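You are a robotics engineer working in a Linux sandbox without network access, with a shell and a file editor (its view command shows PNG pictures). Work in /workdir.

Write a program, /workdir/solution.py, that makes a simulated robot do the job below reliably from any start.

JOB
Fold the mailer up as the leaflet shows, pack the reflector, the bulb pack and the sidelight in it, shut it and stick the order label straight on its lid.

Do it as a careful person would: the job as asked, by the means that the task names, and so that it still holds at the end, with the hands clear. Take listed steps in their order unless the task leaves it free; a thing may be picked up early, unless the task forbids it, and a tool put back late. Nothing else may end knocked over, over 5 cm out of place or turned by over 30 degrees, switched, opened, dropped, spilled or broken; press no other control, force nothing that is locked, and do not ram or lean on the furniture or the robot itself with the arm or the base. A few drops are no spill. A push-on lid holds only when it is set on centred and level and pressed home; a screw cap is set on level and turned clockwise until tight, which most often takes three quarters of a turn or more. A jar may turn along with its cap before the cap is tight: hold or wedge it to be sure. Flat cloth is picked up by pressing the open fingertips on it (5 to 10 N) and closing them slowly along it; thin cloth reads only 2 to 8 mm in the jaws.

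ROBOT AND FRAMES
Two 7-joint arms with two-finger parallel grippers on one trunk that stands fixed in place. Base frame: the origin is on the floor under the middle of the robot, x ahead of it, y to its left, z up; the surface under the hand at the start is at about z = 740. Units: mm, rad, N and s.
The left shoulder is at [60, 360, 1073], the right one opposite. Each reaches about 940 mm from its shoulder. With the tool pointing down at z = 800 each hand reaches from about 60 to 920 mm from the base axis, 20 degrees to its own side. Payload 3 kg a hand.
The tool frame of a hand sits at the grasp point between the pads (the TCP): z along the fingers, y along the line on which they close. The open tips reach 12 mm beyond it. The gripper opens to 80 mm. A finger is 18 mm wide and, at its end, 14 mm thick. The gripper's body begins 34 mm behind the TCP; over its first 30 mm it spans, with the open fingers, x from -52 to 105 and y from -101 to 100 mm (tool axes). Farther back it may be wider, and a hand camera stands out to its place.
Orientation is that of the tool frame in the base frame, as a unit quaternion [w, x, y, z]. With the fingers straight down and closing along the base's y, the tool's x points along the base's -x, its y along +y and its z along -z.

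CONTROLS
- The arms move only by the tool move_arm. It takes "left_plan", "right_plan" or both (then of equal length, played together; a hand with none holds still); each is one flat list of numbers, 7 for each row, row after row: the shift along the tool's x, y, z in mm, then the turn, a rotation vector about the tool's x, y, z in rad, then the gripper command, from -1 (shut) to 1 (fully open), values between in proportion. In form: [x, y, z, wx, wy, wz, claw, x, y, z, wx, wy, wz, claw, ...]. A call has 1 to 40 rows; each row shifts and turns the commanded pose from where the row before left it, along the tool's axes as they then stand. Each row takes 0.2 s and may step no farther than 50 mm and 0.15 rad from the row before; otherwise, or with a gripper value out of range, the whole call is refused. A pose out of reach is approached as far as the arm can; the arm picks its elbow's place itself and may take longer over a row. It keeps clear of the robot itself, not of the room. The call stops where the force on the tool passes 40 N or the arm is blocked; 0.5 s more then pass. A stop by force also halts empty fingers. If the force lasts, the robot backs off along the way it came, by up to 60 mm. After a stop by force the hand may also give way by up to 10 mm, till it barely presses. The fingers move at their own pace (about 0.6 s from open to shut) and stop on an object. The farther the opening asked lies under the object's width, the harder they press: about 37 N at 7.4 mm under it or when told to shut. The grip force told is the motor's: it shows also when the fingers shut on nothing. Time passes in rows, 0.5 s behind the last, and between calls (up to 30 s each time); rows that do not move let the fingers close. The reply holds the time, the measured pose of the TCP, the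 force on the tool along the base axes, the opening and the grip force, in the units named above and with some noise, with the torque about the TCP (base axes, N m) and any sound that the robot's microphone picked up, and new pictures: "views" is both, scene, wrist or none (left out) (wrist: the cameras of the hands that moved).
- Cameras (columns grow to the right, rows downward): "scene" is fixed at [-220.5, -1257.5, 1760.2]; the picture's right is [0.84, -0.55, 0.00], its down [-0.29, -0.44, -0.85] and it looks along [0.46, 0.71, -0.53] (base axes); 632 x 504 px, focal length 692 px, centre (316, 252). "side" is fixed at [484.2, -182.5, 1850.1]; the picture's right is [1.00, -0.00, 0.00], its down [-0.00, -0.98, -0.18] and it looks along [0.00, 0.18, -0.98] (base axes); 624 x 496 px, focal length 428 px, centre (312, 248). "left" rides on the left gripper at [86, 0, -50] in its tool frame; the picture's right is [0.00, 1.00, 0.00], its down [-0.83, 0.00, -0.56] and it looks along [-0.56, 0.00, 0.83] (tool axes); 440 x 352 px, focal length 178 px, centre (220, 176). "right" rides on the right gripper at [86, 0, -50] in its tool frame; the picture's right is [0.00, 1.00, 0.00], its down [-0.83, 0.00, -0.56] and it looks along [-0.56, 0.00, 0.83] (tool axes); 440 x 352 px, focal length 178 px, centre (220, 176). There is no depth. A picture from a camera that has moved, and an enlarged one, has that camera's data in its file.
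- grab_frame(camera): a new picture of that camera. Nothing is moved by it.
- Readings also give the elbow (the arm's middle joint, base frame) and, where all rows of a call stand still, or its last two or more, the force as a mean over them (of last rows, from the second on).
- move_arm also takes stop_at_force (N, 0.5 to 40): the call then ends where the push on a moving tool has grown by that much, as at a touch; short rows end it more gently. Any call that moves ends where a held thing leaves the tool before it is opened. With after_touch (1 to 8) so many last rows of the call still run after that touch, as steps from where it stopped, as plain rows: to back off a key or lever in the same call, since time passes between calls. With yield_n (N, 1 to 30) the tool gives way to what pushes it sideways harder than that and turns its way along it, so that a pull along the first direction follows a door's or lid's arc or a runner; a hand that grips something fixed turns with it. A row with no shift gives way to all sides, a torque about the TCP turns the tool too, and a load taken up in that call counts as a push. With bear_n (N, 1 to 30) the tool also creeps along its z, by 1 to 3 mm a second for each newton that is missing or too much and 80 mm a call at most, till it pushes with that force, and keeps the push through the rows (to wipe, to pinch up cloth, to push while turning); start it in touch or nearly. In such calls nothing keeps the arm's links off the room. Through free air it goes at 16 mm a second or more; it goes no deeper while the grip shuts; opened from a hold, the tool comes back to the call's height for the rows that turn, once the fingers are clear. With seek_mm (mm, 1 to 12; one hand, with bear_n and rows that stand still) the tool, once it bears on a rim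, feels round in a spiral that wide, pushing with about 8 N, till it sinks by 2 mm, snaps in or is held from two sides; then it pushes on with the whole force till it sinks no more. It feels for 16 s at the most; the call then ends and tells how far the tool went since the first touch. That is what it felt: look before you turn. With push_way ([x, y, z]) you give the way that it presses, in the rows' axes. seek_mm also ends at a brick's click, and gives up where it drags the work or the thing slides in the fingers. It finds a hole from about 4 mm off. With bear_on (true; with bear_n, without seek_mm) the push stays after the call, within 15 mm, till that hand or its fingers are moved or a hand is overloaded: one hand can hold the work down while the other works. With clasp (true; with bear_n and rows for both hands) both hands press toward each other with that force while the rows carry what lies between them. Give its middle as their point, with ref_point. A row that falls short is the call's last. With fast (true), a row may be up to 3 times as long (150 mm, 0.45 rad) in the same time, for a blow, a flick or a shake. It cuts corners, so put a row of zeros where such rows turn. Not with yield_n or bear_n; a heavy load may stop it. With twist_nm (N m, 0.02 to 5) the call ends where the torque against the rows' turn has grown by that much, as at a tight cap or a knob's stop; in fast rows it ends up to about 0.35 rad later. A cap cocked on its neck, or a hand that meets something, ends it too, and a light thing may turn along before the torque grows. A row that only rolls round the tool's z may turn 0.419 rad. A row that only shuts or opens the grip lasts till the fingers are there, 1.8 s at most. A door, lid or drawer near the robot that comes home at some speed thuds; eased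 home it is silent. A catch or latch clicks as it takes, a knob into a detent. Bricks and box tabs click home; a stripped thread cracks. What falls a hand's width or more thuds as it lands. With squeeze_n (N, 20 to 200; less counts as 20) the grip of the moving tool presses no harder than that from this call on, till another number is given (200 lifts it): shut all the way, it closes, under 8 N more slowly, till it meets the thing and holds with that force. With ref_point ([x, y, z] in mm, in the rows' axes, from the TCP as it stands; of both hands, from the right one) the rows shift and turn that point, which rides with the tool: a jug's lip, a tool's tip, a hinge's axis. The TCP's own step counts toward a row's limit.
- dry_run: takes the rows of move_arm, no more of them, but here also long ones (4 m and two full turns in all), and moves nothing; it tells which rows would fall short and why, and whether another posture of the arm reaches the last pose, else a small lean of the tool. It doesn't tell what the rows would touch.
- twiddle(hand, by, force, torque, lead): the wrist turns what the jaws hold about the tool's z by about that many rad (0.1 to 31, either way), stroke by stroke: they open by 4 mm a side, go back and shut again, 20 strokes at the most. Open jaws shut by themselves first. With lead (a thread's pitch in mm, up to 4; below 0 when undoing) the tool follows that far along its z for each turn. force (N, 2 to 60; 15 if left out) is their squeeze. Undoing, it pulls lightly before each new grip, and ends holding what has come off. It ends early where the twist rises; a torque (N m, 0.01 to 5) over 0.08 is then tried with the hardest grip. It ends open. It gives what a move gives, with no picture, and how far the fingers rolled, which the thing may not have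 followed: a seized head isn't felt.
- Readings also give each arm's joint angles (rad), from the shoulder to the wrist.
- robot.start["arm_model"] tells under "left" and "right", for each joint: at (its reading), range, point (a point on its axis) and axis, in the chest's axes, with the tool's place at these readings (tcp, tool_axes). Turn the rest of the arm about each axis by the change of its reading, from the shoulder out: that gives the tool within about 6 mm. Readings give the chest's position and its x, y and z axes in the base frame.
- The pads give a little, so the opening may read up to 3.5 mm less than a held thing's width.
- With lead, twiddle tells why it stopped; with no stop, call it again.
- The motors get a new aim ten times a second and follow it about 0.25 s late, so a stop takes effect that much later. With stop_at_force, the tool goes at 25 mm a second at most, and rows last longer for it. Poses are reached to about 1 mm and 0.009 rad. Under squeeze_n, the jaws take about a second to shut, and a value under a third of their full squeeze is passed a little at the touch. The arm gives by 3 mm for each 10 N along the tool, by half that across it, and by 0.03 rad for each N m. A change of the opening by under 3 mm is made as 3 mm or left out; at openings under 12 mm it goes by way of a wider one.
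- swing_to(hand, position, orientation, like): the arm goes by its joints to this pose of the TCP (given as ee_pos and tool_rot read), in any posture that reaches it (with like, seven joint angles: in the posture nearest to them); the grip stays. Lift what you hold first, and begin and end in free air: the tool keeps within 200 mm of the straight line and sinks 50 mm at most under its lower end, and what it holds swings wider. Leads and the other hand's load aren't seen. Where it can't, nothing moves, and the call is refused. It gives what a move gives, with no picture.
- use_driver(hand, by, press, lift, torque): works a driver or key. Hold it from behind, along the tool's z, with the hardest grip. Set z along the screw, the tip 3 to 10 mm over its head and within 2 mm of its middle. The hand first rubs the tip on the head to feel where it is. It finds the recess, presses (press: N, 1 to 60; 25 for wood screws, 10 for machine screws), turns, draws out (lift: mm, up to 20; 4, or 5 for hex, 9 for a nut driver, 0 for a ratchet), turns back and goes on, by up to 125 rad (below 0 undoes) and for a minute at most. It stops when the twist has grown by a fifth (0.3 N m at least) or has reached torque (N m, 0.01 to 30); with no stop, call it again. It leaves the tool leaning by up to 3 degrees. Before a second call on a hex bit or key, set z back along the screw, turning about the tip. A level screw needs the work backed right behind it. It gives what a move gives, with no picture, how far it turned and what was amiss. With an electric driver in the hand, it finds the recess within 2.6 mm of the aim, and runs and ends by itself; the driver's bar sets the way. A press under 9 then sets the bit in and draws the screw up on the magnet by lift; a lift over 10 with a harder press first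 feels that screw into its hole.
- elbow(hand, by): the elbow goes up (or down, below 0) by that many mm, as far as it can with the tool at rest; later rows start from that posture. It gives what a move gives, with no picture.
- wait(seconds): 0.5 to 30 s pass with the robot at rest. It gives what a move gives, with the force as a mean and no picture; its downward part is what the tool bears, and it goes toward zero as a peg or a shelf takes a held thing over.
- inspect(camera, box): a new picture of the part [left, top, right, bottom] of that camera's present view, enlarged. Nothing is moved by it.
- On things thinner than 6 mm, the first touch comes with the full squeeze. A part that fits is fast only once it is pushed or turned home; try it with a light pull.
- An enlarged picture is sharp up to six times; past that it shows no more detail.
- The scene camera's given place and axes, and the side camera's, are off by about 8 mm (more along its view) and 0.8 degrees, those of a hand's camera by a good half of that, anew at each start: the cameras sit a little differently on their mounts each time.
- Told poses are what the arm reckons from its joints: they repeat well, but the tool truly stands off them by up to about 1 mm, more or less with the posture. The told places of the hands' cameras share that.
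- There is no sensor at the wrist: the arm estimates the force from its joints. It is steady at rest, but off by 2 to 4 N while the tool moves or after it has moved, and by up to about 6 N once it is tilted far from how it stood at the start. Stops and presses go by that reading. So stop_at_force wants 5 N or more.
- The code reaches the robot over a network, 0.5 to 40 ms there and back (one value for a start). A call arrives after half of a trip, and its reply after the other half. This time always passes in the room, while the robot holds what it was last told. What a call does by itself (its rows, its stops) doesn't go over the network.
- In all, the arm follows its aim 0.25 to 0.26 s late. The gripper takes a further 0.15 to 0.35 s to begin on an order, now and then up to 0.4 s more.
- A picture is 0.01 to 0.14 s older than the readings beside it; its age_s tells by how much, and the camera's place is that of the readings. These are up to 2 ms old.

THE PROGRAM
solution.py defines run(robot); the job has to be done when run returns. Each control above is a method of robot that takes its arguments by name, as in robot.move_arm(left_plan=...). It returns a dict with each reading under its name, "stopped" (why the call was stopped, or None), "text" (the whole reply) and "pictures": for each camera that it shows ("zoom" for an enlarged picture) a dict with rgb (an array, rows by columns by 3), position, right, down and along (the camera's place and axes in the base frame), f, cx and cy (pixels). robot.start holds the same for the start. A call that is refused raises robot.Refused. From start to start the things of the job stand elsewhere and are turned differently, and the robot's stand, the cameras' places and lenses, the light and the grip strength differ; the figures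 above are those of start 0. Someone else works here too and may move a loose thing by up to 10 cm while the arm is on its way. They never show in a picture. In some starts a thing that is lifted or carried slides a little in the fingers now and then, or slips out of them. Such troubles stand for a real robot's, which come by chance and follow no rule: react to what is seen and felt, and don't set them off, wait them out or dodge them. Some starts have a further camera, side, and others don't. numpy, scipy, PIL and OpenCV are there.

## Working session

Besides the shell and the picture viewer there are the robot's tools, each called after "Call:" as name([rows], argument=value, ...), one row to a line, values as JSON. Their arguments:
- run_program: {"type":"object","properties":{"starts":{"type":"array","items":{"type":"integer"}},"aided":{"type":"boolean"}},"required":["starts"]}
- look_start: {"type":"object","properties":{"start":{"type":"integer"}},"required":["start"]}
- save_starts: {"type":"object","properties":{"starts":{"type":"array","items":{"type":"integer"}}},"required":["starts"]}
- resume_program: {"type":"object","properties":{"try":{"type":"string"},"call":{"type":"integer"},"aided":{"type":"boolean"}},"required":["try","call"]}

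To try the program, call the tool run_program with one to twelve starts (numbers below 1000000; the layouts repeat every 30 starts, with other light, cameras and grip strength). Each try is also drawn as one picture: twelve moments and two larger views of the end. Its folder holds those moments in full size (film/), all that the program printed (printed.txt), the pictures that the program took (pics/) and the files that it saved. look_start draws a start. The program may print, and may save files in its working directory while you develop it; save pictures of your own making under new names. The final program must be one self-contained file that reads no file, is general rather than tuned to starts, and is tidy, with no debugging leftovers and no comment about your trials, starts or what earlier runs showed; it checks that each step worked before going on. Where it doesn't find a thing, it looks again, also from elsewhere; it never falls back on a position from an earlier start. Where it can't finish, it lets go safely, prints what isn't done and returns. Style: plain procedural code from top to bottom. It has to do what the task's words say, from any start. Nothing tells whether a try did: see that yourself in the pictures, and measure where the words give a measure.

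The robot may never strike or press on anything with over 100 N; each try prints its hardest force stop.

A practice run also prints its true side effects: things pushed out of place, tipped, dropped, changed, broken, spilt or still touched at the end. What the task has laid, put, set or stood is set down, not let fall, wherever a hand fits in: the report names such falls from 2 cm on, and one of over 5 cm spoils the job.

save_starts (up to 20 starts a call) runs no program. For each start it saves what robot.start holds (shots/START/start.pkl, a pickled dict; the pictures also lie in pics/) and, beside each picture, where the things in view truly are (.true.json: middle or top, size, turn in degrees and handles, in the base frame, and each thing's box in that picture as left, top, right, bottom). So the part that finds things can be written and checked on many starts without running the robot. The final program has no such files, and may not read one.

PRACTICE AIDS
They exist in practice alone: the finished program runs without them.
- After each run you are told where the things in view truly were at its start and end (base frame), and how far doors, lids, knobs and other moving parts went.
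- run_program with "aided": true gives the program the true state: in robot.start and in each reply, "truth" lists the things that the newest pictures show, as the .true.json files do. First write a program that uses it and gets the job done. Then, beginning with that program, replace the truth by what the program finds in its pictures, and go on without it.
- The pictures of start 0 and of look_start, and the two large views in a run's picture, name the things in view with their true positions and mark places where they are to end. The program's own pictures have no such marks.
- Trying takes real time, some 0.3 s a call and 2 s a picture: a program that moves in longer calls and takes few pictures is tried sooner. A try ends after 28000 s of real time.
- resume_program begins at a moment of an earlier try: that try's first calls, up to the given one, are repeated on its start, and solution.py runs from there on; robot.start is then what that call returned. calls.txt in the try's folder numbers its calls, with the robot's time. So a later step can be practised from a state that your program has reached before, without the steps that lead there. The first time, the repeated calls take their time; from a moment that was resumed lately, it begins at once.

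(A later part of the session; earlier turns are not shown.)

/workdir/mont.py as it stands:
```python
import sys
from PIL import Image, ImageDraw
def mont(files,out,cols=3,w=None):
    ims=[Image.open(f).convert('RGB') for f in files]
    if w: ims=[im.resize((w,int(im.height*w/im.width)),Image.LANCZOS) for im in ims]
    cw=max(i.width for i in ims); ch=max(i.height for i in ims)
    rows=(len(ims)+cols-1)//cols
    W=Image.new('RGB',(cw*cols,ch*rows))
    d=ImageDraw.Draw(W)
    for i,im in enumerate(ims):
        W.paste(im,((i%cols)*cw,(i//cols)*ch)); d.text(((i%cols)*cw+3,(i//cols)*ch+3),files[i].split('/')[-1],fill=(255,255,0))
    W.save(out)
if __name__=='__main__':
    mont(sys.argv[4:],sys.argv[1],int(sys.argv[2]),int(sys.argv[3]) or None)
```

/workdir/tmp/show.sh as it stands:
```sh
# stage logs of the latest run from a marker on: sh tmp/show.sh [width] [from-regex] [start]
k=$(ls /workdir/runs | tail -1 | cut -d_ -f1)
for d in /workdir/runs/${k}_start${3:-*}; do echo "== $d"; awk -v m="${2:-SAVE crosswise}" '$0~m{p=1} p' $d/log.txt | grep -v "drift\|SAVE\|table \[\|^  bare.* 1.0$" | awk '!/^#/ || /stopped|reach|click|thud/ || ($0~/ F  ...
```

Call:
run_program(starts=[5,9,14], aided=true)

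```text
start 5: the program ran to its end; ended at 460 s after 218 calls; force stops 0; side effects: sp mailer flap is still touched; sp mailer left inner is still touched; picture: runs/073_start5/film.png
truly, at the start (base frame, mm): mailer middle [736.0, -32.0, 741.0], turned 77.0 degrees; reflector middle [559.0, 216.0, 748.0], turned -66.0 degrees; mailer inside top [732.0, -31.0, 743.0], turned 77.0 degrees; bulb pack middle [654.0, 229.0, 748.0], turned -29.0 degrees; sidelight middle [648.0, 339.0, 748.0], turned -18.0 degrees; order label middle [519.0, -300.0, 816.0], turned -99.0 degrees; label feeder middle [573.0, -308.0, 777.0], turned -99.0 degrees; mailer left back ear middle [632.0, -119.0, 741.0], turned to 0.0 degrees (shut 90.0, open 0.0); mailer left lid wing middle [553.0, -93.0, 741.0], turned to 0.0 degrees (shut 90.0, open 0.0); mailer left inner wall middle [694.0, -216.0, 741.0], turned to -0.0 degrees (shut 90.0, open 0.0); mailer left wall top middle [701.0, -183.0, 741.0], turned to -0.0 degrees (shut 90.0, open 0.0); mailer left outer wall middle [709.0, -149.0, 741.0], turned to -0.0 degrees (shut 90.0, open 0.0); mailer lid middle [576.0, 5.0, 741.0], turned to -0.0 degrees (shut 90.0, open 0.0); mailer back wall middle [655.0, -13.0, 741.0], turned to -0.0 degrees (shut 90.0, open 0.0); mailer left front ear middle [791.0, -155.0, 741.0], turned to -0.0 degrees (shut 90.0, open 0.0); mailer tuck flap middle [500.0, 22.0, 741.0], turned to -0.0 degrees (shut 90.0, open 0.0)
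truly, at the end (base frame, mm): mailer middle [563.0, 141.0, 741.0], turned -92.0 degrees; reflector middle [568.0, 555.0, 748.0], turned 0.0 degrees; mailer inside top [567.0, 141.0, 743.0], turned -92.0 degrees; bulb pack middle [718.0, 525.0, 748.0], turned 0.0 degrees; sidelight middle [777.0, 419.0, 748.0], turned -2.0 degrees; order label middle [519.0, -300.0, 816.0], turned -99.0 degrees; mailer left wall top middle [566.0, 225.0, 804.0], turned to 98.9 degrees (shut 90.0, open 0.0); mailer tuck flap middle [593.0, 140.0, 928.0], turned to 25.9 degrees (shut 90.0, open 0.0); mailer left outer wall middle [566.0, 229.0, 773.0], turned to 90.2 degrees (shut 90.0, open 0.0); mailer left inner wall middle [565.0, 199.0, 783.0], turned to 31.5 degrees (shut 90.0, open 0.0); mailer left front ear middle [535.0, 227.0, 773.0], turned to 89.7 degrees (shut 90.0, open 0.0); mailer left back ear middle [594.0, 225.0, 771.0], turned to 89.7 degrees (shut 90.0, open 0.0); mailer left lid wing middle [613.0, 239.0, 854.0], turned to -0.0 degrees (shut 90.0, open 0.0); mailer lid middle [610.0, 139.0, 854.0], turned to 2.3 degrees (shut 90.0, open 0.0); mailer front wall middle [510.0, 142.0, 773.0], turned to 86.3 degrees (shut 90.0, open 0.0); mailer back wall middle [614.0, 139.0, 773.0], turned to 91.2 degrees (shut 90.0, open 0.0)
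truly, parts that move: mailer left back ear turns from 90 (shut) to 0 (open) degrees: 0 at the start, -0.7 to 137.6 on the way, 89.7 at the end; mailer left lid wing turns from 90 (shut) to 0 (open) degrees: 0 at the start, 0 to 0.1 on the way, -0 at the end; mailer left inner wall turns from 90 (shut) to 0 (open) degrees: -0 at the start, -0 to 31.5 on the way, 31.5 at the end; mailer left wall top turns from 90 (shut) to 0 (open) degrees: -0 at the start, -0.3 to 99.1 on the way, 98.9 at the end; mailer left outer wall turns from 90 (shut) to 0 (open) degrees: -0 at the start, -0 to 90.4 on the way, 90.2 at the end; mailer lid turns from 90 (shut) to 0 (open) degrees: -0 at the start, -0 to 10.6 on the way, 2.3 at the end; mailer back wall turns from 90 (shut) to 0 (open) degrees: -0 at the start, -0 to 134.8 on the way, 91.2 at the end; mailer left front ear turns from 90 (shut) to 0 (open) degrees: -0 at the start, -21 to 139.7 on the way, 89.7 at the end
a pose is out of reach

start 9: the program ran to its end; ended at 121 s after 75 calls; force stops 4, the hardest at 40 N; side effects: sp mailer right front ear is still touched; picture: runs/073_start9/film.png
truly, at the start (base frame, mm): mailer middle [402.0, -63.0, 741.0], turned -112.0 degrees; reflector middle [281.0, 283.0, 748.0], turned -68.0 degrees; mailer inside top [406.0, -64.0, 743.0], turned -112.0 degrees; bulb pack middle [515.0, 328.0, 748.0], turned -128.0 degrees; sidelight middle [400.0, 285.0, 748.0], turned 153.0 degrees; order label middle [424.0, -430.0, 816.0], turned -84.0 degrees; mailer lid middle [554.0, -126.0, 741.0], turned to -0.0 degrees (shut 90.0, open 0.0); mailer back wall middle [479.0, -95.0, 741.0], turned to -0.0 degrees (shut 90.0, open 0.0); mailer right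 lid wing middle [516.0, -218.0, 741.0], turned to 0.0 degrees (shut 90.0, open 0.0); mailer right back ear middle [436.0, -193.0, 741.0], turned to 0.0 degrees (shut 90.0, open 0.0); mailer tuck flap middle [626.0, -155.0, 741.0], turned to -0.0 degrees (shut 90.0, open 0.0); mailer left lid wing middle [592.0, -33.0, 741.0], turned to 0.0 degrees (shut 90.0, open 0.0); mailer left back ear middle [518.0, 5.0, 741.0], turned to 0.0 degrees (shut 90.0, open 0.0); mailer right outer wall middle [356.0, -174.0, 741.0], turned to -0.0 degrees (shut 90.0, open 0.0); mailer right wall top middle [343.0, -206.0, 741.0], turned to -0.0 degrees (shut 90.0, open 0.0); mailer left inner wall middle [474.0, 112.0, 741.0], turned to -0.0 degrees (shut 90.0, open 0.0)
truly, at the end (base frame, mm): mailer middle [417.0, -87.0, 742.0], turned -31.0 degrees; reflector middle [500.0, 436.0, 748.0], turned -180.0 degrees; mailer inside top [419.0, -84.0, 743.0], turned -31.0 degrees; bulb pack middle [576.0, 345.0, 748.0], turned 180.0 degrees; sidelight middle [394.0, 390.0, 748.0], turned 179.0 degrees; order label middle [424.0, -430.0, 816.0], turned -84.0 degrees; mailer right front ear middle [467.0, -213.0, 741.0], turned to -0.0 degrees (shut 90.0, open 0.0); mailer tuck flap middle [542.0, 120.0, 742.0], turned to -0.2 degrees (shut 90.0, open 0.0); mailer right outer wall middle [520.0, -150.0, 742.0], turned to 0.1 degrees (shut 90.0, open 0.0); mailer front wall middle [374.0, -158.0, 742.0], turned to 0.0 degrees (shut 90.0, open 0.0); mailer right wall top middle [549.0, -168.0, 742.0], turned to 0.0 degrees (shut 90.0, open 0.0); mailer right inner wall middle [578.0, -185.0, 742.0], turned to 0.0 degrees (shut 90.0, open 0.0); mailer left lid wing middle [416.0, 105.0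, 742.0], turned to 0.0 degrees (shut 90.0, open 0.0); mailer lid middle [502.0, 53.0, 742.0], turned to 0.1 degrees (shut 90.0, open 0.0); mailer right back ear middle [551.0, -73.0, 742.0], turned to 1.1 degrees (shut 90.0, open 0.0); mailer back wall middle [460.0, -16.0, 742.0], turned to -0.0 degrees (shut 90.0, open 0.0)
truly, parts that move: mailer lid turns from 90 (shut) to 0 (open) degrees: -0 at the start, -0 to 0.1 on the way, 0.1 at the end; mailer back wall turns from 90 (shut) to 0 (open) degrees: -0 at the start, -0 to -0 on the way, -0 at the end; mailer right lid wing turns from 90 (shut) to 0 (open) degrees: 0 at the start, 0 to 0 on the way, 0 at the end; mailer right back ear turns from 90 (shut) to 0 (open) degrees: 0 at the start, 0 to 1.1 on the way, 1.1 at the end; mailer tuck flap turns from 90 (shut) to 0 (open) degrees: -0 at the start, -0.2 to -0 on the way, -0.2 at the end; mailer left lid wing turns from 90 (shut) to 0 (open) degrees: 0 at the start, 0 to 0 on the way, 0 at the end; mailer left back ear turns from 90 (shut) to 0 (open) degrees: 0 at the start, 0 to 1.4 on the way, 1.4 at the end; mailer right outer wall turns from 90 (shut) to 0 (open) degrees: -0 at the start, -0 to 0.1 on the way, 0.1 at the end
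the arm met something

start 14: the program ran to its end; ended at 739 s after 386 calls; force stops 1, the hardest at 40 N; side effects: sp reflector was dropped, not set down; reflector was let fall 7 cm into its place; picture: runs/073_start14/film.png
truly, at the start (base frame, mm): mailer middle [422.0, -136.0, 741.0], turned 14.0 degrees; reflector middle [491.0, 263.0, 748.0], turned -117.0 degrees; mailer inside top [421.0, -132.0, 743.0], turned 14.0 degrees; bulb pack middle [568.0, 80.0, 748.0], turned 176.0 degrees; sidelight middle [398.0, 197.0, 748.0], turned -158.0 degrees; order label middle [354.0, -568.0, 816.0], turned -75.0 degrees; mailer front wall middle [441.0, -216.0, 741.0], turned to 0.0 degrees (shut 90.0, open 0.0); mailer left front ear middle [337.0, -241.0, 741.0], turned to -0.0 degrees (shut 90.0, open 0.0); mailer right front ear middle [545.0, -190.0, 741.0], turned to -0.0 degrees (shut 90.0, open 0.0); mailer left outer wall middle [305.0, -165.0, 741.0], turned to -0.0 degrees (shut 90.0, open 0.0); label feeder middle [406.0, -554.0, 777.0], turned -75.0 degrees; mailer left wall top middle [271.0, -173.0, 741.0], turned to -0.0 degrees (shut 90.0, open 0.0); mailer right outer wall middle [538.0, -108.0, 741.0], turned to -0.0 degrees (shut 90.0, open 0.0); mailer left inner wall middle [238.0, -181.0, 741.0], turned to -0.0 degrees (shut 90.0, open 0.0); mailer right wall top middle [572.0, -99.0, 741.0], turned to -0.0 degrees (shut 90.0, open 0.0); mailer back wall middle [402.0, -55.0, 741.0], turned to -0.0 degrees (shut 90.0, open 0.0)
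truly, at the end (base frame, mm): reflector middle [438.0, 134.0, 748.0], turned -2.0 degrees; order label middle [354.0, -568.0, 816.0], turned -75.0 degrees; mailer right wall top middle [501.0, -78.0, 805.0], turned to 86.6 degrees (shut 90.0, open 0.0); mailer left wall top middle [503.0, 93.0, 804.0], turned to 94.9 degrees (shut 90.0, open 0.0); label feeder middle [406.0, -554.0, 777.0], turned -75.0 degrees; mailer left outer wall middle [503.0, 96.0, 773.0], turned to 89.6 degrees (shut 90.0, open 0.0); mailer right outer wall middle [501.0, -81.0, 773.0], turned to 89.6 degrees (shut 90.0, open 0.0); mailer right lid wing middle [502.0, -70.0, 779.0], turned to 89.1 degrees (shut 90.0, open 0.0); mailer right inner wall middle [501.0, -74.0, 774.0], turned to 92.7 degrees (shut 90.0, open 0.0); mailer left inner wall middle [503.0, 89.0, 773.0], turned to 84.4 degrees (shut 90.0, open 0.0); mailer left lid wing middle [505.0, 83.0, 779.0], turned to 94.6 degrees (shut 90.0, open 0.0); mailer lid middle [502.0, 7.0, 802.0], turned to 91.4 degrees (shut 90.0, open 0.0); leaflet middle [796.0, -127.0, 873.0], turned -95.0 degrees; mailer front wall middle [450.0, 8.0, 773.0], turned to 89.3 degrees (shut 90.0, open 0.0); mailer back wall middle [553.0, 7.0, 773.0], turned to 91.1 degrees (shut 90.0, open 0.0)
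truly, parts that move: mailer front wall turns from 90 (shut) to 0 (open) degrees: 0 at the start, -0.1 to 143.6 on the way, 89.3 at the end; mailer left front ear turns from 90 (shut) to 0 (open) degrees: -0 at the start, -19.9 to 156 on the way, 89.4 at the end; mailer right front ear turns from 90 (shut) to 0 (open) degrees: -0 at the start, -19.9 to 154.6 on the way, 89.4 at the end; mailer left outer wall turns from 90 (shut) to 0 (open) degrees: -0 at the start, -0.4 to 90.5 on the way, 89.6 at the end; mailer left wall top turns from 90 (shut) to 0 (open) degrees: -0 at the start, -0.4 to 97.8 on the way, 94.9 at the end; mailer right outer wall turns from 90 (shut) to 0 (open) degrees: -0 at the start, -0 to 90.4 on the way, 89.6 at the end; mailer left inner wall turns from 90 (shut) to 0 (open) degrees: -0 at the start, -0 to 111.8 on the way, 84.4 at the end; mailer right wall top turns from 90 (shut) to 0 (open) degrees: -0 at the start, -0 to 98 on the way, 86.6 at the end
```

```bash
cd /workdir; sh tmp/show.sh 165 "SAVE crosswise" 14
```

```text
== /workdir/runs/073_start14
#58 t86 l p 25 19 9 e 0.1 0.5 -5.3 F -4 1 19 w50 
   #65  (446, -56, 0, 0) fw=142 lfe=-14 rfe=-14
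  look#71 [445.5 -55.7  -0.3] moved [ 0.   1.  -0.5] 0.81 ('err', array([-0.5,  0.3]), np.float64(-0.3))
STAGE the front wall True
   #73  (446, -56, 0, 0) fw=85 lfe=-8 rfe=-8
   #82  (445, -56, -1, 0) tf=48
#91 t169 l p -4 201 71 e -51.3 -7.3 2.0 F -2 0 2 w12 stopped in row 27 (right hand): the force on the tool passed its limit at 4
#91 t169 r p -188 1 4 e -0.2 -1.3 -4.7 F -1 1 2 w66 stopped in row 27 (right hand): the force on the tool passed its limit at 4
   #93  (438, -71, -2, 12) bw=24 lfe=-8 liw=7 lwt=6 l=10 tf=30
   #96  (442, -72, -2, 0) bw=134 fw=84 lfe=-8 l=2
   #99  (442, -72, -2, 0) bw=76 lfe=-8
  look#104 [441.7 -71.8  -2.3] moved [ -3.7 -16.1  -2. ] 0.58 ('err', array([-0.3,  0.2]), np.float64(-0.3))
STAGE the back wall True
   #106  (442, -72, -2, 0) bw=76 fw=84 rfe=-8 tf=24
  look#113 [489.5   0.8 -90. ] moved [-0.5  0.8  0. ] 0.98 ('err', array([0.2, 0.5]), np.float64(0.0))
   #119  (489, 1, -90, 0) fw=87 lfe=-8 rfe=155
   #122  (489, 1, -90, 0) fw=87 lfe=-8 rfe=92
   #126  (490, 1, -90, 0) bw=61 fw=87 lfe=-8 rbe=138 rfe=92
   #129  (489, 1, -90, 0) bw=61 fw=87 lfe=-8 rbe=88 rfe=92
  look#136 [489.4   1.2 -89.9] moved [-0.1  0.4  0.1] 0.99 ('err', array([-0.2,  0.4]), np.float64(0.1))
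STAGE the right ears True
   #138  (489, 1, -90, 0) lfe=-8 rbe=81
   #143  (490, 1, -90, 0) fw=87 lfe=156 rbe=81 rfe=92
   #146  (490, 1, -90, 0) fw=87 lfe=93 rbe=81 rfe=92
   #150  (490, 1, -90, 1) bw=62 fw=87 lbe=136 lfe=93 rbe=81 rfe=92
   #153  (490, 1, -90, 0) bw=62 fw=87 lbe=88 lfe=92 rbe=81 rfe=92
  look#160 [490.3   1.1 -89.9] moved [ 0.9 -0.1 -0. ] 1.0 ('err', array([-0.1,  0.3]), np.float64(0.1))
STAGE the left ears True
   #162  (490, 1, -90, 0) lbe=80 rbe=81
   #167  (491, 1, -90, 7) bw=64 fw=87 rbe=81 rfe=92 row=7
   #170  (491, 1, -90, 0) fw=87 lbe=80 lfe=92 liw=8 low=18 lwt=9 rbe=81 rfe=92
   #172  (491, 1, -90, 0) fw=87 lbe=90 lfe=93 liw=11 low=90 lwt=38 rbe=81 rfe=92
   #174  (491, 1, -90, 0) fw=87 lbe=90 lfe=93 liw=11 low=90 lwt=38 rbe=81 rfe=92
   #177  (488, -7, -91, 0) bw=90 fw=85 lbe=90 lfe=92 liw=8 low=90 lwt=34 l=4 tf=26
   tab#186 shut [90.0, 68.3, 111.8] X 82.0 z 3.2 tip 85.3 28.4 w8.9 [-2. -1. -1.] T-0.14 g39 clicks 0 box 0
#187 t417 l p -87 -6 30 e -0.8 -0.5 -2.9 F -2 -2 4 w12  heard: click
   tab#189 pried [90.4, 80.8, 99.6] X 81.9 z 1.7 tip 87.0 29.9 w12.3 [-2. -2.  4.] T-0.97 g40 clicks 1 box -1
#190 t419 l p -87 -6 31 e -0.3 -0.4 -4.2 F -0 0 -1 w18 q 1.5 0.7 -0.8 2.3 0.5 0.4 0.4  left hand out of reach, approached as far as the arm can: row 1 (row 1: the ar
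#191 t420 l p -84 -5 22 e -0.9 -1.0 -4.9 F 1 -2 21 w15 
   tab#193 home [89.5, 91.5, 87.8] X 80.6 z 0.6 tip 84.1 22.0 w14.6 [ 1. -2. 21.] T0.08 g0 clicks 1 box 2
  look#200 [493.5   0.1 -95.1] moved [ 3.2 -1.  -5.2] 0.99 ('err', array([-0.3,  1.5]), np.float64(-0.1))
STAGE the left side wall True
   #202  (492, 0, -95, 0) lfe=89 low=90 lwt=92 rbe=80 tf=24
   #207  (495, 1, -95, 7) bw=91 fw=89 lbe=90 lfe=89 liw=88 low=90 lwt=91
   #210  (495, 0, -95, 2) bw=91 fw=89 lbe=90 lfe=89 liw=88 low=90 lwt=91 riw=8 row=17 rwt=9
   #212  (495, 0, -95, 2) fw=89 lfe=89 liw=88 low=90 lwt=91 rbe=90 rfe=91 riw=11 row=90 rwt=40
   #214  (493, 3, -94, 0) lfe=89 liw=88 low=90 lwt=91 rbe=90 rfe=91 riw=10 row=90 rwt=38
   #217  (492, 9, -94, 0) bw=90 fw=89 l=5 rbe=90 rfe=91 riw=7 row=90 rwt=33 tf=25
   tab#226 shut [90.1, 67.7, 112.3] X 81.9 z 3.3 tip 85.7 28.1 w8.9 [ 2. -1. -1.] T0.14 g38 clicks 1 box 0
#227 t486 r p 87 -5 30 e 0.4 -1.0 -3.3 F 1 -1 4 w12  heard: click
   tab#229 pried [90.4, 81.3, 99.1] X 81.9 z 1.7 tip 87.4 30.2 w12.3 [ 1. -1.  4.] T1.10 g39 clicks 2 box 1
   tab#233 home [90.0, 87.5, 91.8] X 80.6 z 1.0 tip 83.8 22.3 w15.0 [ 1. -5. 11.] T0.06 g0 clicks 2 box 0
  look#240 [495.7   1.4 -90.5] moved [2.3 1.2 4.6] 0.97 ('err', array([-0.4,  0.7]), np.float64(0.5))
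STAGE the right side wall True
   #242  (495, 1, -91, 0) lfe=89 liw=88 low=90 lwt=91 row=90 rwt=88 tf=22
   #247  (497, 1, -90, 0) bw=87 fw=88 lbe=89 lfe=89 liw=88 low=90 lwt=91 l=-13 tf=12
   #250  (497, 1, -90, 1) bw=89 fw=89 lbe=89 lfe=89 liw=89 low=90 lwt=91 tf=20
  look#254 [497.9   1.2 -90.1] moved [ 2.2 -0.1  0.4] 0.98 ('err', array([-0.2,  0.9]), np.float64(-0.1))
STAGE opening the lid True
   #256  (497, 1, -90, 0) low=90 lwt=91 rfe=89 riw=92 row=90 rwt=87 tf=20
  reflector#259 [573.8 285.4  -0.2] [-0.2  0.4 -0.2] 1.0
   width 31.4
  look#263 [497.8   2.  -89.9] moved [-0.1  0.8  0.2] 0.98 ('err', array([-1. ,  0.8]), np.float64(0.1))
   in hand#266 reflector [-6.4 -5.5  6.9] 0.24 31.0
#267 t549 l p -51 -23 90 e 6.0 -0.3 0.3 F -1 -0 -2 w0 stopped in row 8 (left hand): the held thing left the tool; the commanded p
#267 t549 r p 340 -9 278 e 0.1 0.3 -0.2 F -1 -0 1 w80 stopped in row 8 (left hand): the held thing left the tool; the commanded p
   in hand#269 reflector [-8.  0.  0.] 0.0 0.0
   #271  (497, 1, -90, 2) bw=89 fw=89 lbe=89 lfe=89 liw=89 low=90 lwt=91 riw=92
   goods r (array([-132.,  -60.,    8.]), 88, 0) b (array([-268.,  198.,    8.]), -90, 0) s (array([-389.,   48.,    8.]), -91, 0)
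STAGE the reflector True
   #276  (497, 1, -90, 0) bw=89 fw=89 lbe=89 lfe=89 liw=89 low=90 lwt=91 tf=20
  bulb pack#279 [693.2 270.7   0.1] [-0.8  0.7  0.1] 1.0
   width 42.0
  look#283 [497.9   2.1 -90.1] moved [ 0.1  0.  -0.2] 0.97 ('err', array([-1.1,  0.9]), np.float64(-0.1))
   in hand#286 bulb pack [-5.5 -1.7 -0.2] 0.5 42.0
   in hand#288 bulb pack [-5.7 -1.3 -0.1] 0.49 42.0
   #290  (497, 1, -90, 1) bw=89 fw=89 lbe=89 lfe=89 liw=89 low=90 lwt=91 rfe=89 riw=92 row=90
   goods r (array([-132.,  -60.,    8.]), 88, 0) b (array([-2.,  6., 11.]), -90, 0) s (array([-389.,   47.,    8.]), -91, 0)
STAGE the bulb pack True
   #295  (497, 1, -90, 0) bw=89 fw=89 lbe=89 lfe=89 liw=89 low=90 lwt=91 tf=22
  sidelight#298 [543.9 391.7  -1.2] [-0.1  1.7 -1.2] 1.0
   width 30.0
  look#302 [498.1   2.1 -90.2] moved [ 0.2  0.  -0.2] 0.98 ('err', array([-1.1,  1.1]), np.float64(-0.2))
   in hand#305 sidelight [-6.5 -0.9 -1.1] 0.77 30.0
   in hand#307 sidelight [-7.3 -0.8 -1.1] 0.7 29.8
   #309  (497, 1, -90, 2) bw=89 fw=89 liw=89 l=-3 rbe=89 rfe=89 riw=92 row=90 rwt=87
   goods r (array([-132.,  -61.,    8.]), 88, 0) b (array([-6., 10., 11.]), -93, 0) s (array([43.,  7., 11.]), -93, 0)
STAGE the sidelight True
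   #314  (500, 3, -93, 0) bw=89 fw=89 lbe=89 lfe=89 liw=89 low=90 lwt=91 tf=21
   #322  (500, 5, -92, 1) lbe=90 llw=86 low=90 lwt=91 rbe=90 rfe=90 riw=92 row=90 rwt=87
   #324  (500, 5, -92, 1) lbe=90 llw=159 lwt=90 rbe=90 rfe=90 riw=92 row=90 rwt=87
   #327  (500, 5, -92, 0) lbe=89 llw=95 low=90 lwt=90 rbe=90 rfe=90 riw=92 row=90 rwt=87
  look#331 [501.6   5.5 -91.8] moved [ 3.5  3.4 -1.5] 0.95 ('err', array([-0.6,  1.5]), np.float64(0.2))
STAGE the left wing True
   #333  (500, 5, -92, 0) lfe=89 llw=95 low=90 lwt=90 riw=92 row=90 rwt=87 tf=21
   #340  (500, 5, -92, 1) lbe=90 lfe=89 liw=89 llw=95 low=90 lwt=90 rbe=90 rlw=80 row=90 rwt=87
   #342  (502, 7, -91, 5) lbe=90 lfe=90 liw=84 llw=100 low=90 lwt=95 rbe=89 riw=92 rlw=149 rwt=87
   #345  (502, 7, -91, 3) lbe=89 lfe=89 liw=84 llw=98 low=90 lwt=95 rbe=89 rlw=88 row=90 rwt=87
  look#349 [503.9   8.1 -90.4] moved [2.3 2.6 1.3] 0.94 ('err', array([-1.1,  0.8]), np.float64(-0.4))
STAGE the right wing True
   #351  (503, 7, -90, 0) lfe=89 llw=95 low=90 lwt=95 rfe=89 rlw=88 row=90 rwt=87 tf=21
   #358  (503, 7, -90, 0) lbe=89 lfe=89 liw=84 llw=95 low=90 lwt=95 rlw=88 rwt=87 tf=87
   #360  (503, 7, -90, 0) bw=89 lbe=89 lfe=89 liw=84 llw=95 low=90 lwt=95 rlw=88 tf=137
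   #363  (503, 8, -90, 0) lbe=89 lfe=89 liw=84 llw=95 low=90 lwt=95 rlw=88 rwt=87 tf=83
   #366  (503, 8, -91, 0) lbe=90 lfe=89 liw=84 llw=95 low=90 lwt=95 l=25 rlw=88 rwt=87 tf=102
   #368  (502, 7, -91, 0) lbe=90 lfe=89 liw=84 llw=95 low=90 lwt=95 l=44 rlw=88 rwt=87 tf=118
   #370  (502, 7, -91, 0) fw=90 lbe=90 lfe=89 liw=84 llw=95 low=90 lwt=95 l=61 rlw=88 tf=116
   #372  (502, 7, -91, 0) fw=90 lbe=90 lfe=89 liw=84 llw=95 low=90 lwt=95 l=85 rwt=87 tf=95
   #374  (502, 7, -91, 0) fw=89 lbe=90 lfe=89 liw=84 llw=95 low=90 lwt=95 l=89 rwt=87 tf=90
   #376  (502, 7, -91, 0) fw=89 lbe=90 lfe=89 liw=84 llw=95 low=90 lwt=95 l=91 rwt=87 tf=89
   #378  (502, 7, -91, 0) fw=89 lbe=90 lfe=89 liw=84 llw=95 low=90 lwt=95 l=92 rwt=87 tf=88
   #380  (502, 7, -91, 0) fw=89 lbe=90 lfe=89 liw=84 llw=95 low=90 lwt=95 l=91 rwt=87 tf=88
  look#384 [502.3   7.9 -90.8] moved [-1.6 -0.2 -0.4] 0.91 ('err', array([-0.9,  0.3]), np.float64(0.2))
  bare (-40, 0, 40) (53,) (110, 130, 150) 1 0.44
STAGE shutting False
   #386  (502, 7, -91, 0) lfe=89 liw=84 low=90 lwt=95 rfe=89 riw=93 rlw=89 row=90 rwt=87
```

```bash
cd /workdir; tail -12 runs/073_start9/log.txt | cut -c1-200; tail -8 runs/073_start5/log.txt | cut -c1-330; grep "look#" runs/073_start5/log.txt
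```

```text
    drift#67 r [0.1 1.7 0.2] [-1.  1. -1.]
#69 t112 l p 25 286 4 e 0.5 -0.3 -1.5 F 0 -1 5 w0 
    table [0.3, 0.4]
#72 t115 l p -15 280 5 e -11.6 -1.9 0.1 F -2 0 1 w0 stopped in row 6 (right hand): the force on the tool passed its limit at 40
#72 t115 r p 54 -116 7 e 7.6 3.0 -1.5 F -4 1 0 w0 stopped in row 6 (right hand): the force on the tool passed its limit at 40
#73 t117 l p -49 276 6 e -13.1 -4.1 -0.6 F -1 -3 1 w0 stopped in row 6 (right hand): the force on the tool passed its limit at 40
#73 t117 r p 73 -106 7 e 10.3 4.5 -1.4 F -5 -1 2 w0 stopped in row 6 (right hand): the force on the tool passed its limit at 40
#74 t118 l p -53 273 6 e -16.7 -3.4 -0.9 F -2 -2 -0 w0 stopped in row 3 (right hand): the force on the tool passed its limit at 40
#74 t118 r p 79 -105 7 e 10.0 6.0 -1.5 F -2 -1 -3 w0 stopped in row 3 (right hand): the force on the tool passed its limit at 40
#75 t121 l p -131 253 6 e -17.2 -0.7 -0.4 F -0 -1 2 w0 stopped in row 11 (right hand): the force on the tool passed its limit at 4
#75 t121 r p 119 -63 7 e 3.9 19.9 -1.4 F -2 -1 -2 w0 stopped in row 11 (right hand): the force on the tool passed its limit at 4
TROUBLE the arm met something
   #210  (567, 145, -90, 0) fw=87 lbe=90 lfe=90 liw=11 low=90 lwt=38 rbe=81 rfe=92
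    drift#211 r [0.2 1.  0.2] [ 1. -1.  1.]
   #213  (564, 139, -91, 0) bw=91 fw=87 lbe=90 lfe=90 liw=8 low=90 lwt=35 l=3 tf=26
#214 t452 l p -72 -9 44 e -0.5 0.2 -5.5 F 1 -0 5 w35 q -2.3 -0.5 2.6 2.3 1.4 0.5 -0.9  left hand out of reach, approached as far as the arm can: row 14 (row 14: the arm would meet the other arm; short by 2.0 mm and 0.052 rad)
#216 t459 l p -72 -9 44 e -0.2 0.3 -3.3 F 1 -1 4 w32 q -2.3 -0.5 2.6 2.3 1.4 0.5 -0.9  left hand out of reach, approached as far as the arm can: row 1 (row 1: the arm would meet the other arm; short by 4.0 mm and 0.07 rad)
#217 t459 l p -72 -9 44 e -0.3 0.2 -3.6 F 1 -1 4 w32 q -2.3 -0.5 2.6 2.3 1.4 0.5 -0.9  left hand out of reach, approached as far as the arm can: row 1 (row 1: the arm would meet the other arm; short by 4.0 mm and 0.07 rad)
#218 t460 l p -72 -9 44 e -0.3 0.2 -3.6 F 1 -1 4 w32 q -2.3 -0.5 2.6 2.3 1.4 0.5 -0.9  left hand out of reach, approached as far as the arm can: row 1 (row 1: the arm would meet the other arm; short by 4.0 mm and 0.07 rad)
TROUBLE a pose is out of reach
  look#45 [735.9 -31.8  77. ] moved [-0.4 -0.  -0. ] 0.97 ('err', array([0.2, 0.1]), np.float64(-0.0))
  look#55 [725.8 -16.8  47.4] moved [13.3 -4.   4.6] 0.91 ('err', array([0. , 0.2]), np.float64(0.4))
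  look#65 [723.8 -19.1  42.9] moved [ 0.1 -0.1 -0.2] 0.92 ('err', array([-0.2,  0. ]), np.float64(-0.1))
  look#75 [676.1  54.9   3.2] moved [14.1 -1.2  3.2] 0.91 ('err', array([ 0.1, -0.1]), np.float64(0.2))
  look#85 [662.4  56.    0. ] moved [ 0.4 -0.2  0. ] 0.92 ('err', array([ 0.4, -0. ]), np.float64(0.0))
  look#102 [662.8  56.5  -0.3] moved [ 0.3  0.5 -0.4] 0.86 ('err', array([0.8, 0.5]), np.float64(-0.3))
  look#138 [660.5  42.7  -1.4] moved [ -2.2 -13.8  -1.1] 0.68 ('err', array([ 0.5, -0.3]), np.float64(-0.4))
  look#147 [563.  146.4 -89.9] moved [1.  0.2 0.1] 0.97 ('err', array([0.6, 1. ]), np.float64(0.1))
  look#170 [564.7 146.7 -89.8] moved [1.7 0.3 0.1] 0.99 ('err', array([0.3, 1.7]), np.float64(0.2))
  look#196 [566.2 146.1 -89.9] moved [ 1.5 -0.6 -0.1] 1.0 ('err', array([-0.1,  1.2]), np.float64(0.1))
```

View /workdir/runs/073_start14/film.png

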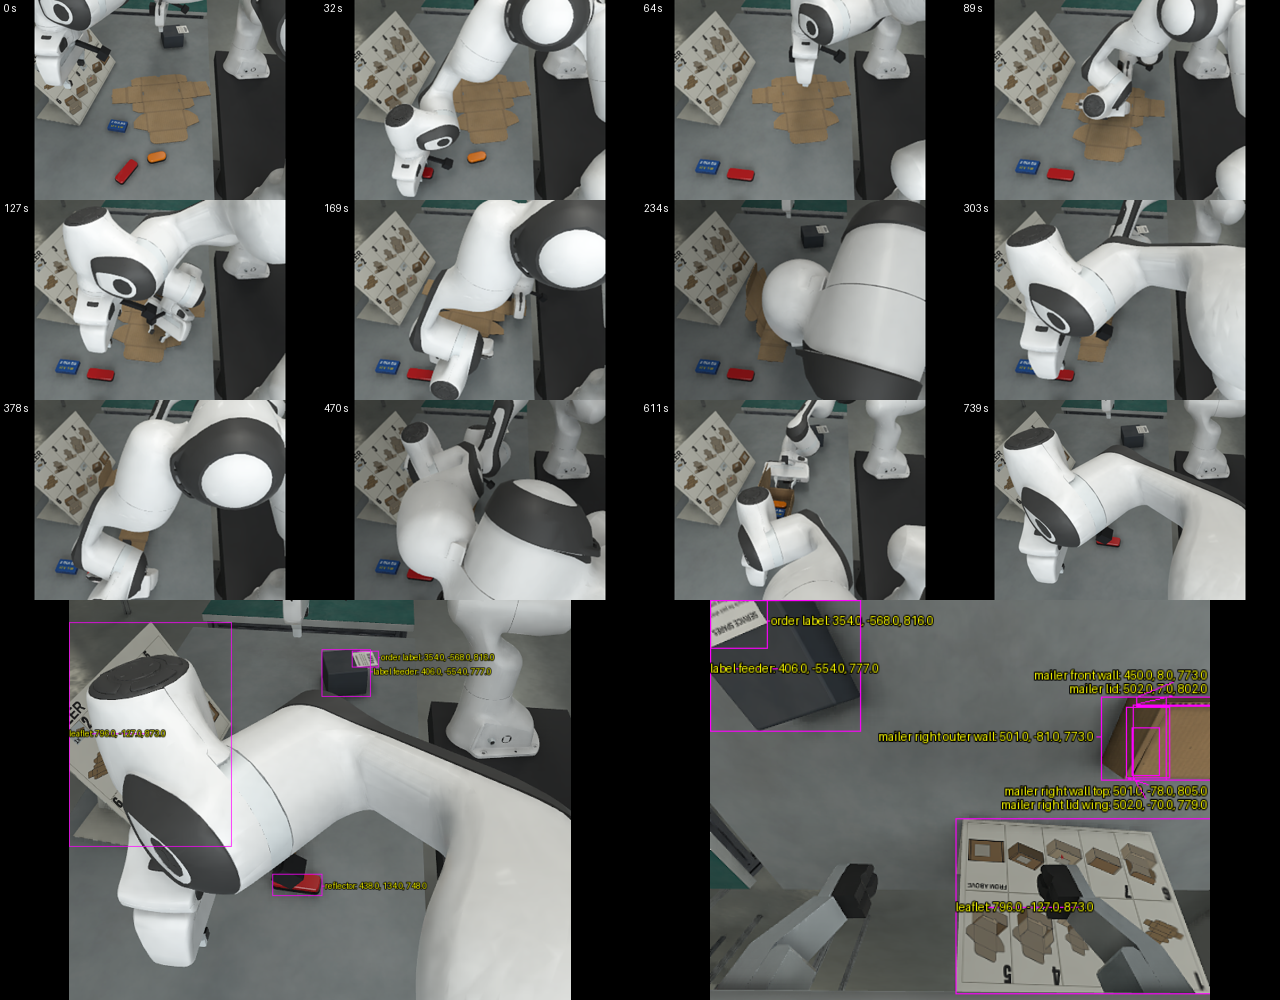

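```bash
cd /workdir; ls runs/073_start14/pics | grep png | sed -n '55,100p' | tr '\n' ' '; grep -n "stroke\|look#\|table" runs/073_start9/log.txt | cut -c1-200; sed -n 262,270p runs/073_start14/calls.txt
```

```text
204_side.png 206_side.png 208_side.png 211_side.png 220_side.png 221_left.png 223_side.png 224_left.png 227_side.png 228_left.png 235_left.png 236_right.png 238_side.png 244_side.png 247_side.png 249_side.png 251_side.png 254_side.png 263_side.png 264_right.png 266_side.png 267_right.png 270_side.png 271_right.png 278_left.png 279_right.png 281_side.png 286_side.png 290_side.png 293_left.png 294_right.png 296_side.png 299_left.png 303_right.png 306_left.png 310_left.png 312_side.png 314_side.png 315_left.png 317_side.png 320_left.png 324_right.png 327_left.png 329_left.png 331_side.png 333_side.png 22:  look#56 [ 402.3  -63.4 -112.3] moved [ 0.   0.4 -0. ] 0.93 ('err', array([0.2, 0.4]), np.float64(-0.3))
23:stroke (((-131.5, 78), (131.5, 78)), ((90, 0), (90, 0))) [ 402.  -63. -112.] [424. -82. -45.]
27:    table [0.2, 0.4]
28:  look#66 [422.3 -81.7 -46.9] moved [-1.7  0.4 -2. ] 0.96 ('err', array([ 0.7, -0.3]), np.float64(0.1))
29:stroke (((26, 269.2), (26, -113.3)), ((0, 22), (0, 22))) [422. -82. -47.] [466. -68.  -0.]
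33:    table [0.3, 0.4]
262 542.6 s move_arm
263 542.6 s grab_frame
264 544.8 s move_arm
265 546.8 s move_arm
266 546.9 s grab_frame
267 549.2 s move_arm
268 550.4 s move_arm
269 550.4 s grab_frame
270 552.7 s move_arm
```

```bash
cd /workdir; P=runs/073_start14/pics; python3 mont.py /tmp/m.png 3 440 $P/299_left.png $P/306_left.png $P/310_left.png $P/320_left.png $P/327_left.png $P/329_left.png; sed -n 29,34p runs/073_start9/log.txt | cut -c1-160; grep -h "in hand" runs/0[5-7]*/log.txt | grep reflector | cut -c1-80
```

```text
stroke (((26, 269.2), (26, -113.3)), ((0, 22), (0, 22))) [422. -82. -47.] [466. -68.  -0.]
    drift#67 l [-1.1 -0.3  0.3] [-3.  0. -8.]
    drift#67 r [0.1 1.7 0.2] [-1.  1. -1.]
#69 t112 l p 25 286 4 e 0.5 -0.3 -1.5 F 0 -1 5 w0 
    table [0.3, 0.4]
#72 t115 l p -15 280 5 e -11.6 -1.9 0.1 F -2 0 1 w0 stopped in row 6 (right hand): the force on the tool passed its limit at 40
   in hand#22 reflector [-6.5 -1.1 -0.6] 0.52 31.4
   in hand#40 reflector [-7.4  0.1 -0.4] 0.81 31.5
   in hand#32 reflector [-8.   0.3 -0.2] 0.9 31.4
   in hand#43 reflector [-6.1 -0.2 -0.5] 0.74 31.4
   in hand#22 reflector [-8.  -1.2 -0.2] 0.85 34.0
   in hand#40 reflector [-7.3  0.1 -0.3] 0.82 31.9
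   in hand#32 reflector [-9.7  0.4  0.2] 0.86 34.2
   in hand#42 reflector [-6.2  0.3 -0.5] 0.68 31.4
   in hand#22 reflector [-8.1 -1.   0. ] 0.86 34.0
   in hand#40 reflector [-7.3  0.2 -0.4] 0.81 31.5
   in hand#318 reflector [-7.4  0.9 -0.5] 0.82 33.1
   in hand#320 reflector [-7.5  0.2 -0.3] 0.81 33.1
   in hand#52 reflector [-8.  0.  0.] 0.0 0.0
   in hand#63 reflector [-7.1 -0.4  0.1] 0.8 32.8
   in hand#73 reflector [-7.  -0.2  0.2] 0.7 31.4
   in hand#22 reflector [-8.5 -1.2 -0.3] 0.76 34.0
   in hand#266 reflector [-6.4 -5.5  6.9] 0.24 31.0
   in hand#269 reflector [-8.  0.  0.] 0.0 0.0
   in hand#40 reflector [-7.5 -0.1 -0.4] 0.82 31.5
   in hand#41 reflector [-8.5 -0.4  0.3] 0.84 33.0
   in hand#51 reflector [-5.5 -0.5  0.2] 0.74 31.6
```

View /tmp/m.png

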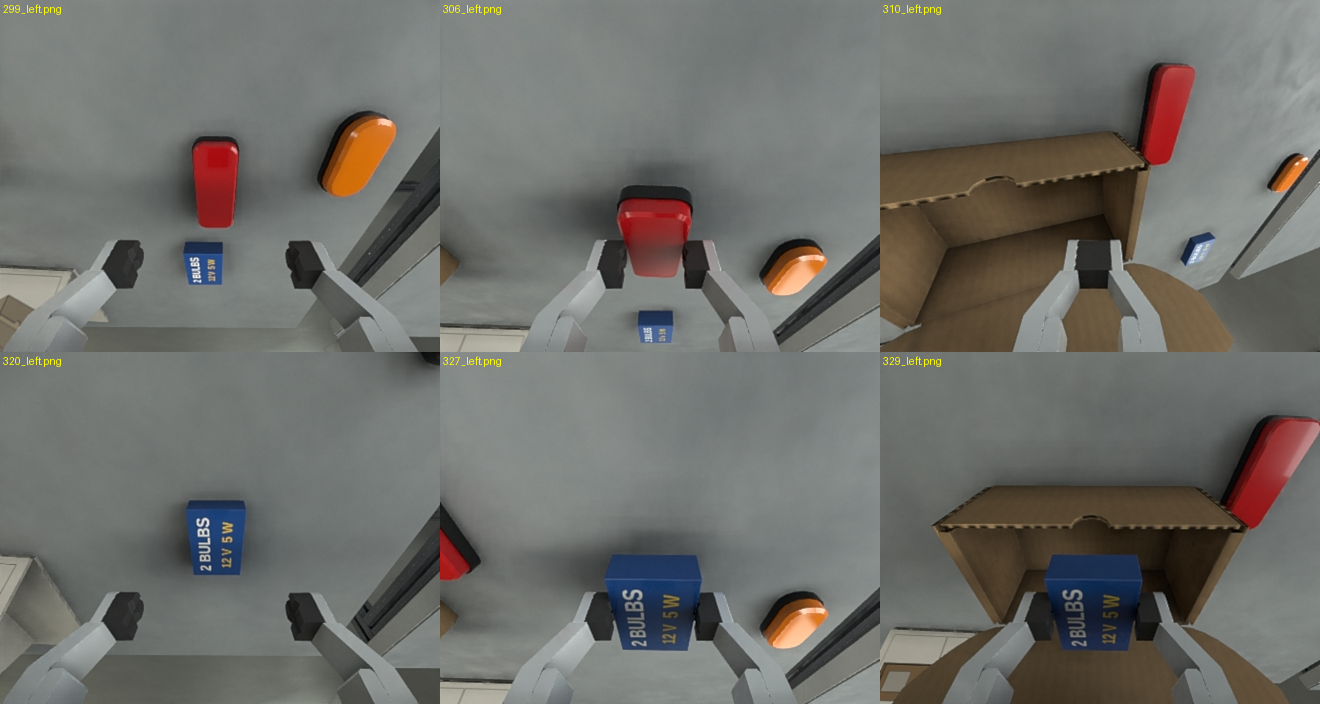

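```bash
cd /workdir; grep -A9 "^stroke (((26" runs/062_start9/log.txt | cut -c1-170; grep -h -B1 "force on the tool" runs/0[5-7]*/log.txt | grep -c . ; for d in runs/05[5-9]* runs/06[0-2]*; do echo $d $(awk '/^stroke/{s=$0} /SAVE crosswise/{exit} /passed its limit/ && / r p /{c[s]++} END{for(k in c) print c[k], k}' $d/log.txt | cut -c1-100) "n=$(grep -c ^stroke $d/log.txt)"; done; ls runs/073_start9/film
```

```text
stroke (((26, 269.2), (26, -113.3)), ((90, 0), (90, 0))) [429. -70. -46.] [466. -68.  -0.]
    drift#89 l [-0.8  0.7  0. ] [1. 2. 2.]
    drift#89 r [-0.5  0.8  0.1] [ 0.  0. -0.]
    table [0.3, 0.4]
#94 t150 r p 134 -43 2 e -0.7 0.4 -0.3 F 3 -4 -3 w0 
  look#98 [465.4 -68.3  -0.2] moved [-0.6 -0.3 -0.2] 0.92
    drift#99 l [-0.4 -0.4  0.4] [-0. -2.  2.]
    drift#99 r [-0.3  0.9  0.3] [ 0.  0. -0.]
SAVE crosswise n=99 {'folded': set(), 'mailer': [465.45, -68.27, -0.16]}
    drift#100 r [ 0.6 -0.6 -0.7] [ 0.  0. -3.]
52
runs/055_start9 1 n=0
runs/056_start9 1 n=0
runs/057_start9 n=0
runs/058_start9 n=0
runs/059_start14 n=1
runs/059_start5 n=4
runs/059_start9 n=3
runs/060_start5 n=0
runs/061_start14 n=0
runs/062_start14 n=1
runs/062_start5 n=4
runs/062_start9 n=2
00_0s.png
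01_15s.png
02_21s.png
03_34s.png
04_49s.png
05_58s.png
06_72s.png
07_78s.png
08_89s.png
09_104s.png
10_109s.png
11_121s.png
```

```bash
cd /workdir; sed -n 1,200p geo.py | grep -n "^def \|^[A-Z]* *=" | cut -c1-200
```

```text
5:V=lambda *a: np.array(a,float)
6:def Rv(v): return Rot.from_rotvec(v).as_matrix()
7:def Rz(a): c,s=np.cos(rad(a)),np.sin(rad(a)); return np.array([[c,-s,0],[s,c,0],[0,0,1]])
8:def Ry(a): c,s=np.cos(rad(a)),np.sin(rad(a)); return np.array([[c,0,s],[0,1,0],[-s,0,c]])
9:def Rx(a): c,s=np.cos(rad(a)),np.sin(rad(a)); return np.array([[1,0,0],[0,c,-s],[0,s,c]])
10:def orient(az,lean=0,toward=0): return Rz(toward)@Ry(lean)@Rz(az-toward)@np.diag([1.,-1,-1])
11:def orient2(az,lx,ly): return orient(az,np.hypot(lx,ly),np.degrees(np.arctan2(ly,lx)))
13:def bx(x,y,z,R=I3): return (V(np.mean(x),np.mean(y),np.mean(z)),V(np.ptp(x),np.ptp(y),np.ptp(z))/2,R)
14:def hand_boxes(g):
26:CORN=np.array([[i,j,k] for i in(-1,1) for j in(-1,1) for k in(-1,1)],float)
27:def hand_dist(P,p,R,g,skip=()):
34:def hand_corners(p,R,g): return {n:(c+(CORN*h)@Rb.T)@R.T+p for n,(c,h,Rb) in hand_boxes(g).items()}
35:def hand_points(p,R,g,step=12):
41:def mir(P): return [(-x,y) for x,y in P]
42:EARF=[(85,-54),(131,-54),(131,-96),(108,-110),(85,-112)]; EARB=[(x,-y) for x,y in EARF]
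43:WING=[(77.2,116),(97,120),(110,131),(122,145),(131,159),(131,187),(77.2,205)]
44:def rc(x0,x1,y0,y1): return [(x0,y0),(x1,y0),(x1,y1),(x0,y1)]
46:PAN={'base':(None,rc(-88.2,88.2,-51.5,51.5),None,None),
53:def fill(poly,step=6):
60:FILL={n:fill(v[1],9) for n,v in PAN.items()}
61:def frames(A):
68:def points(A,names=None):
70:def outlines(A):
72:def report(A,p,R,g,lim=12):
80:def draw(scenes,fn,view=(-60,25),size=420,scale=0.85):
93:AM=pickle.load(open('/workdir/shots/0/start.pkl','rb'))['arm_model']['left']
96:def fk(q):
101:def ik(p,R,q=None,it=60):
110:MY=np.diag([1.,-1,1])
111:def margin(q): m=np.minimum(q-LIM[:,0],LIM[:,1]-q); return int(np.degrees(m.min())),int(m.argmin())+1
```

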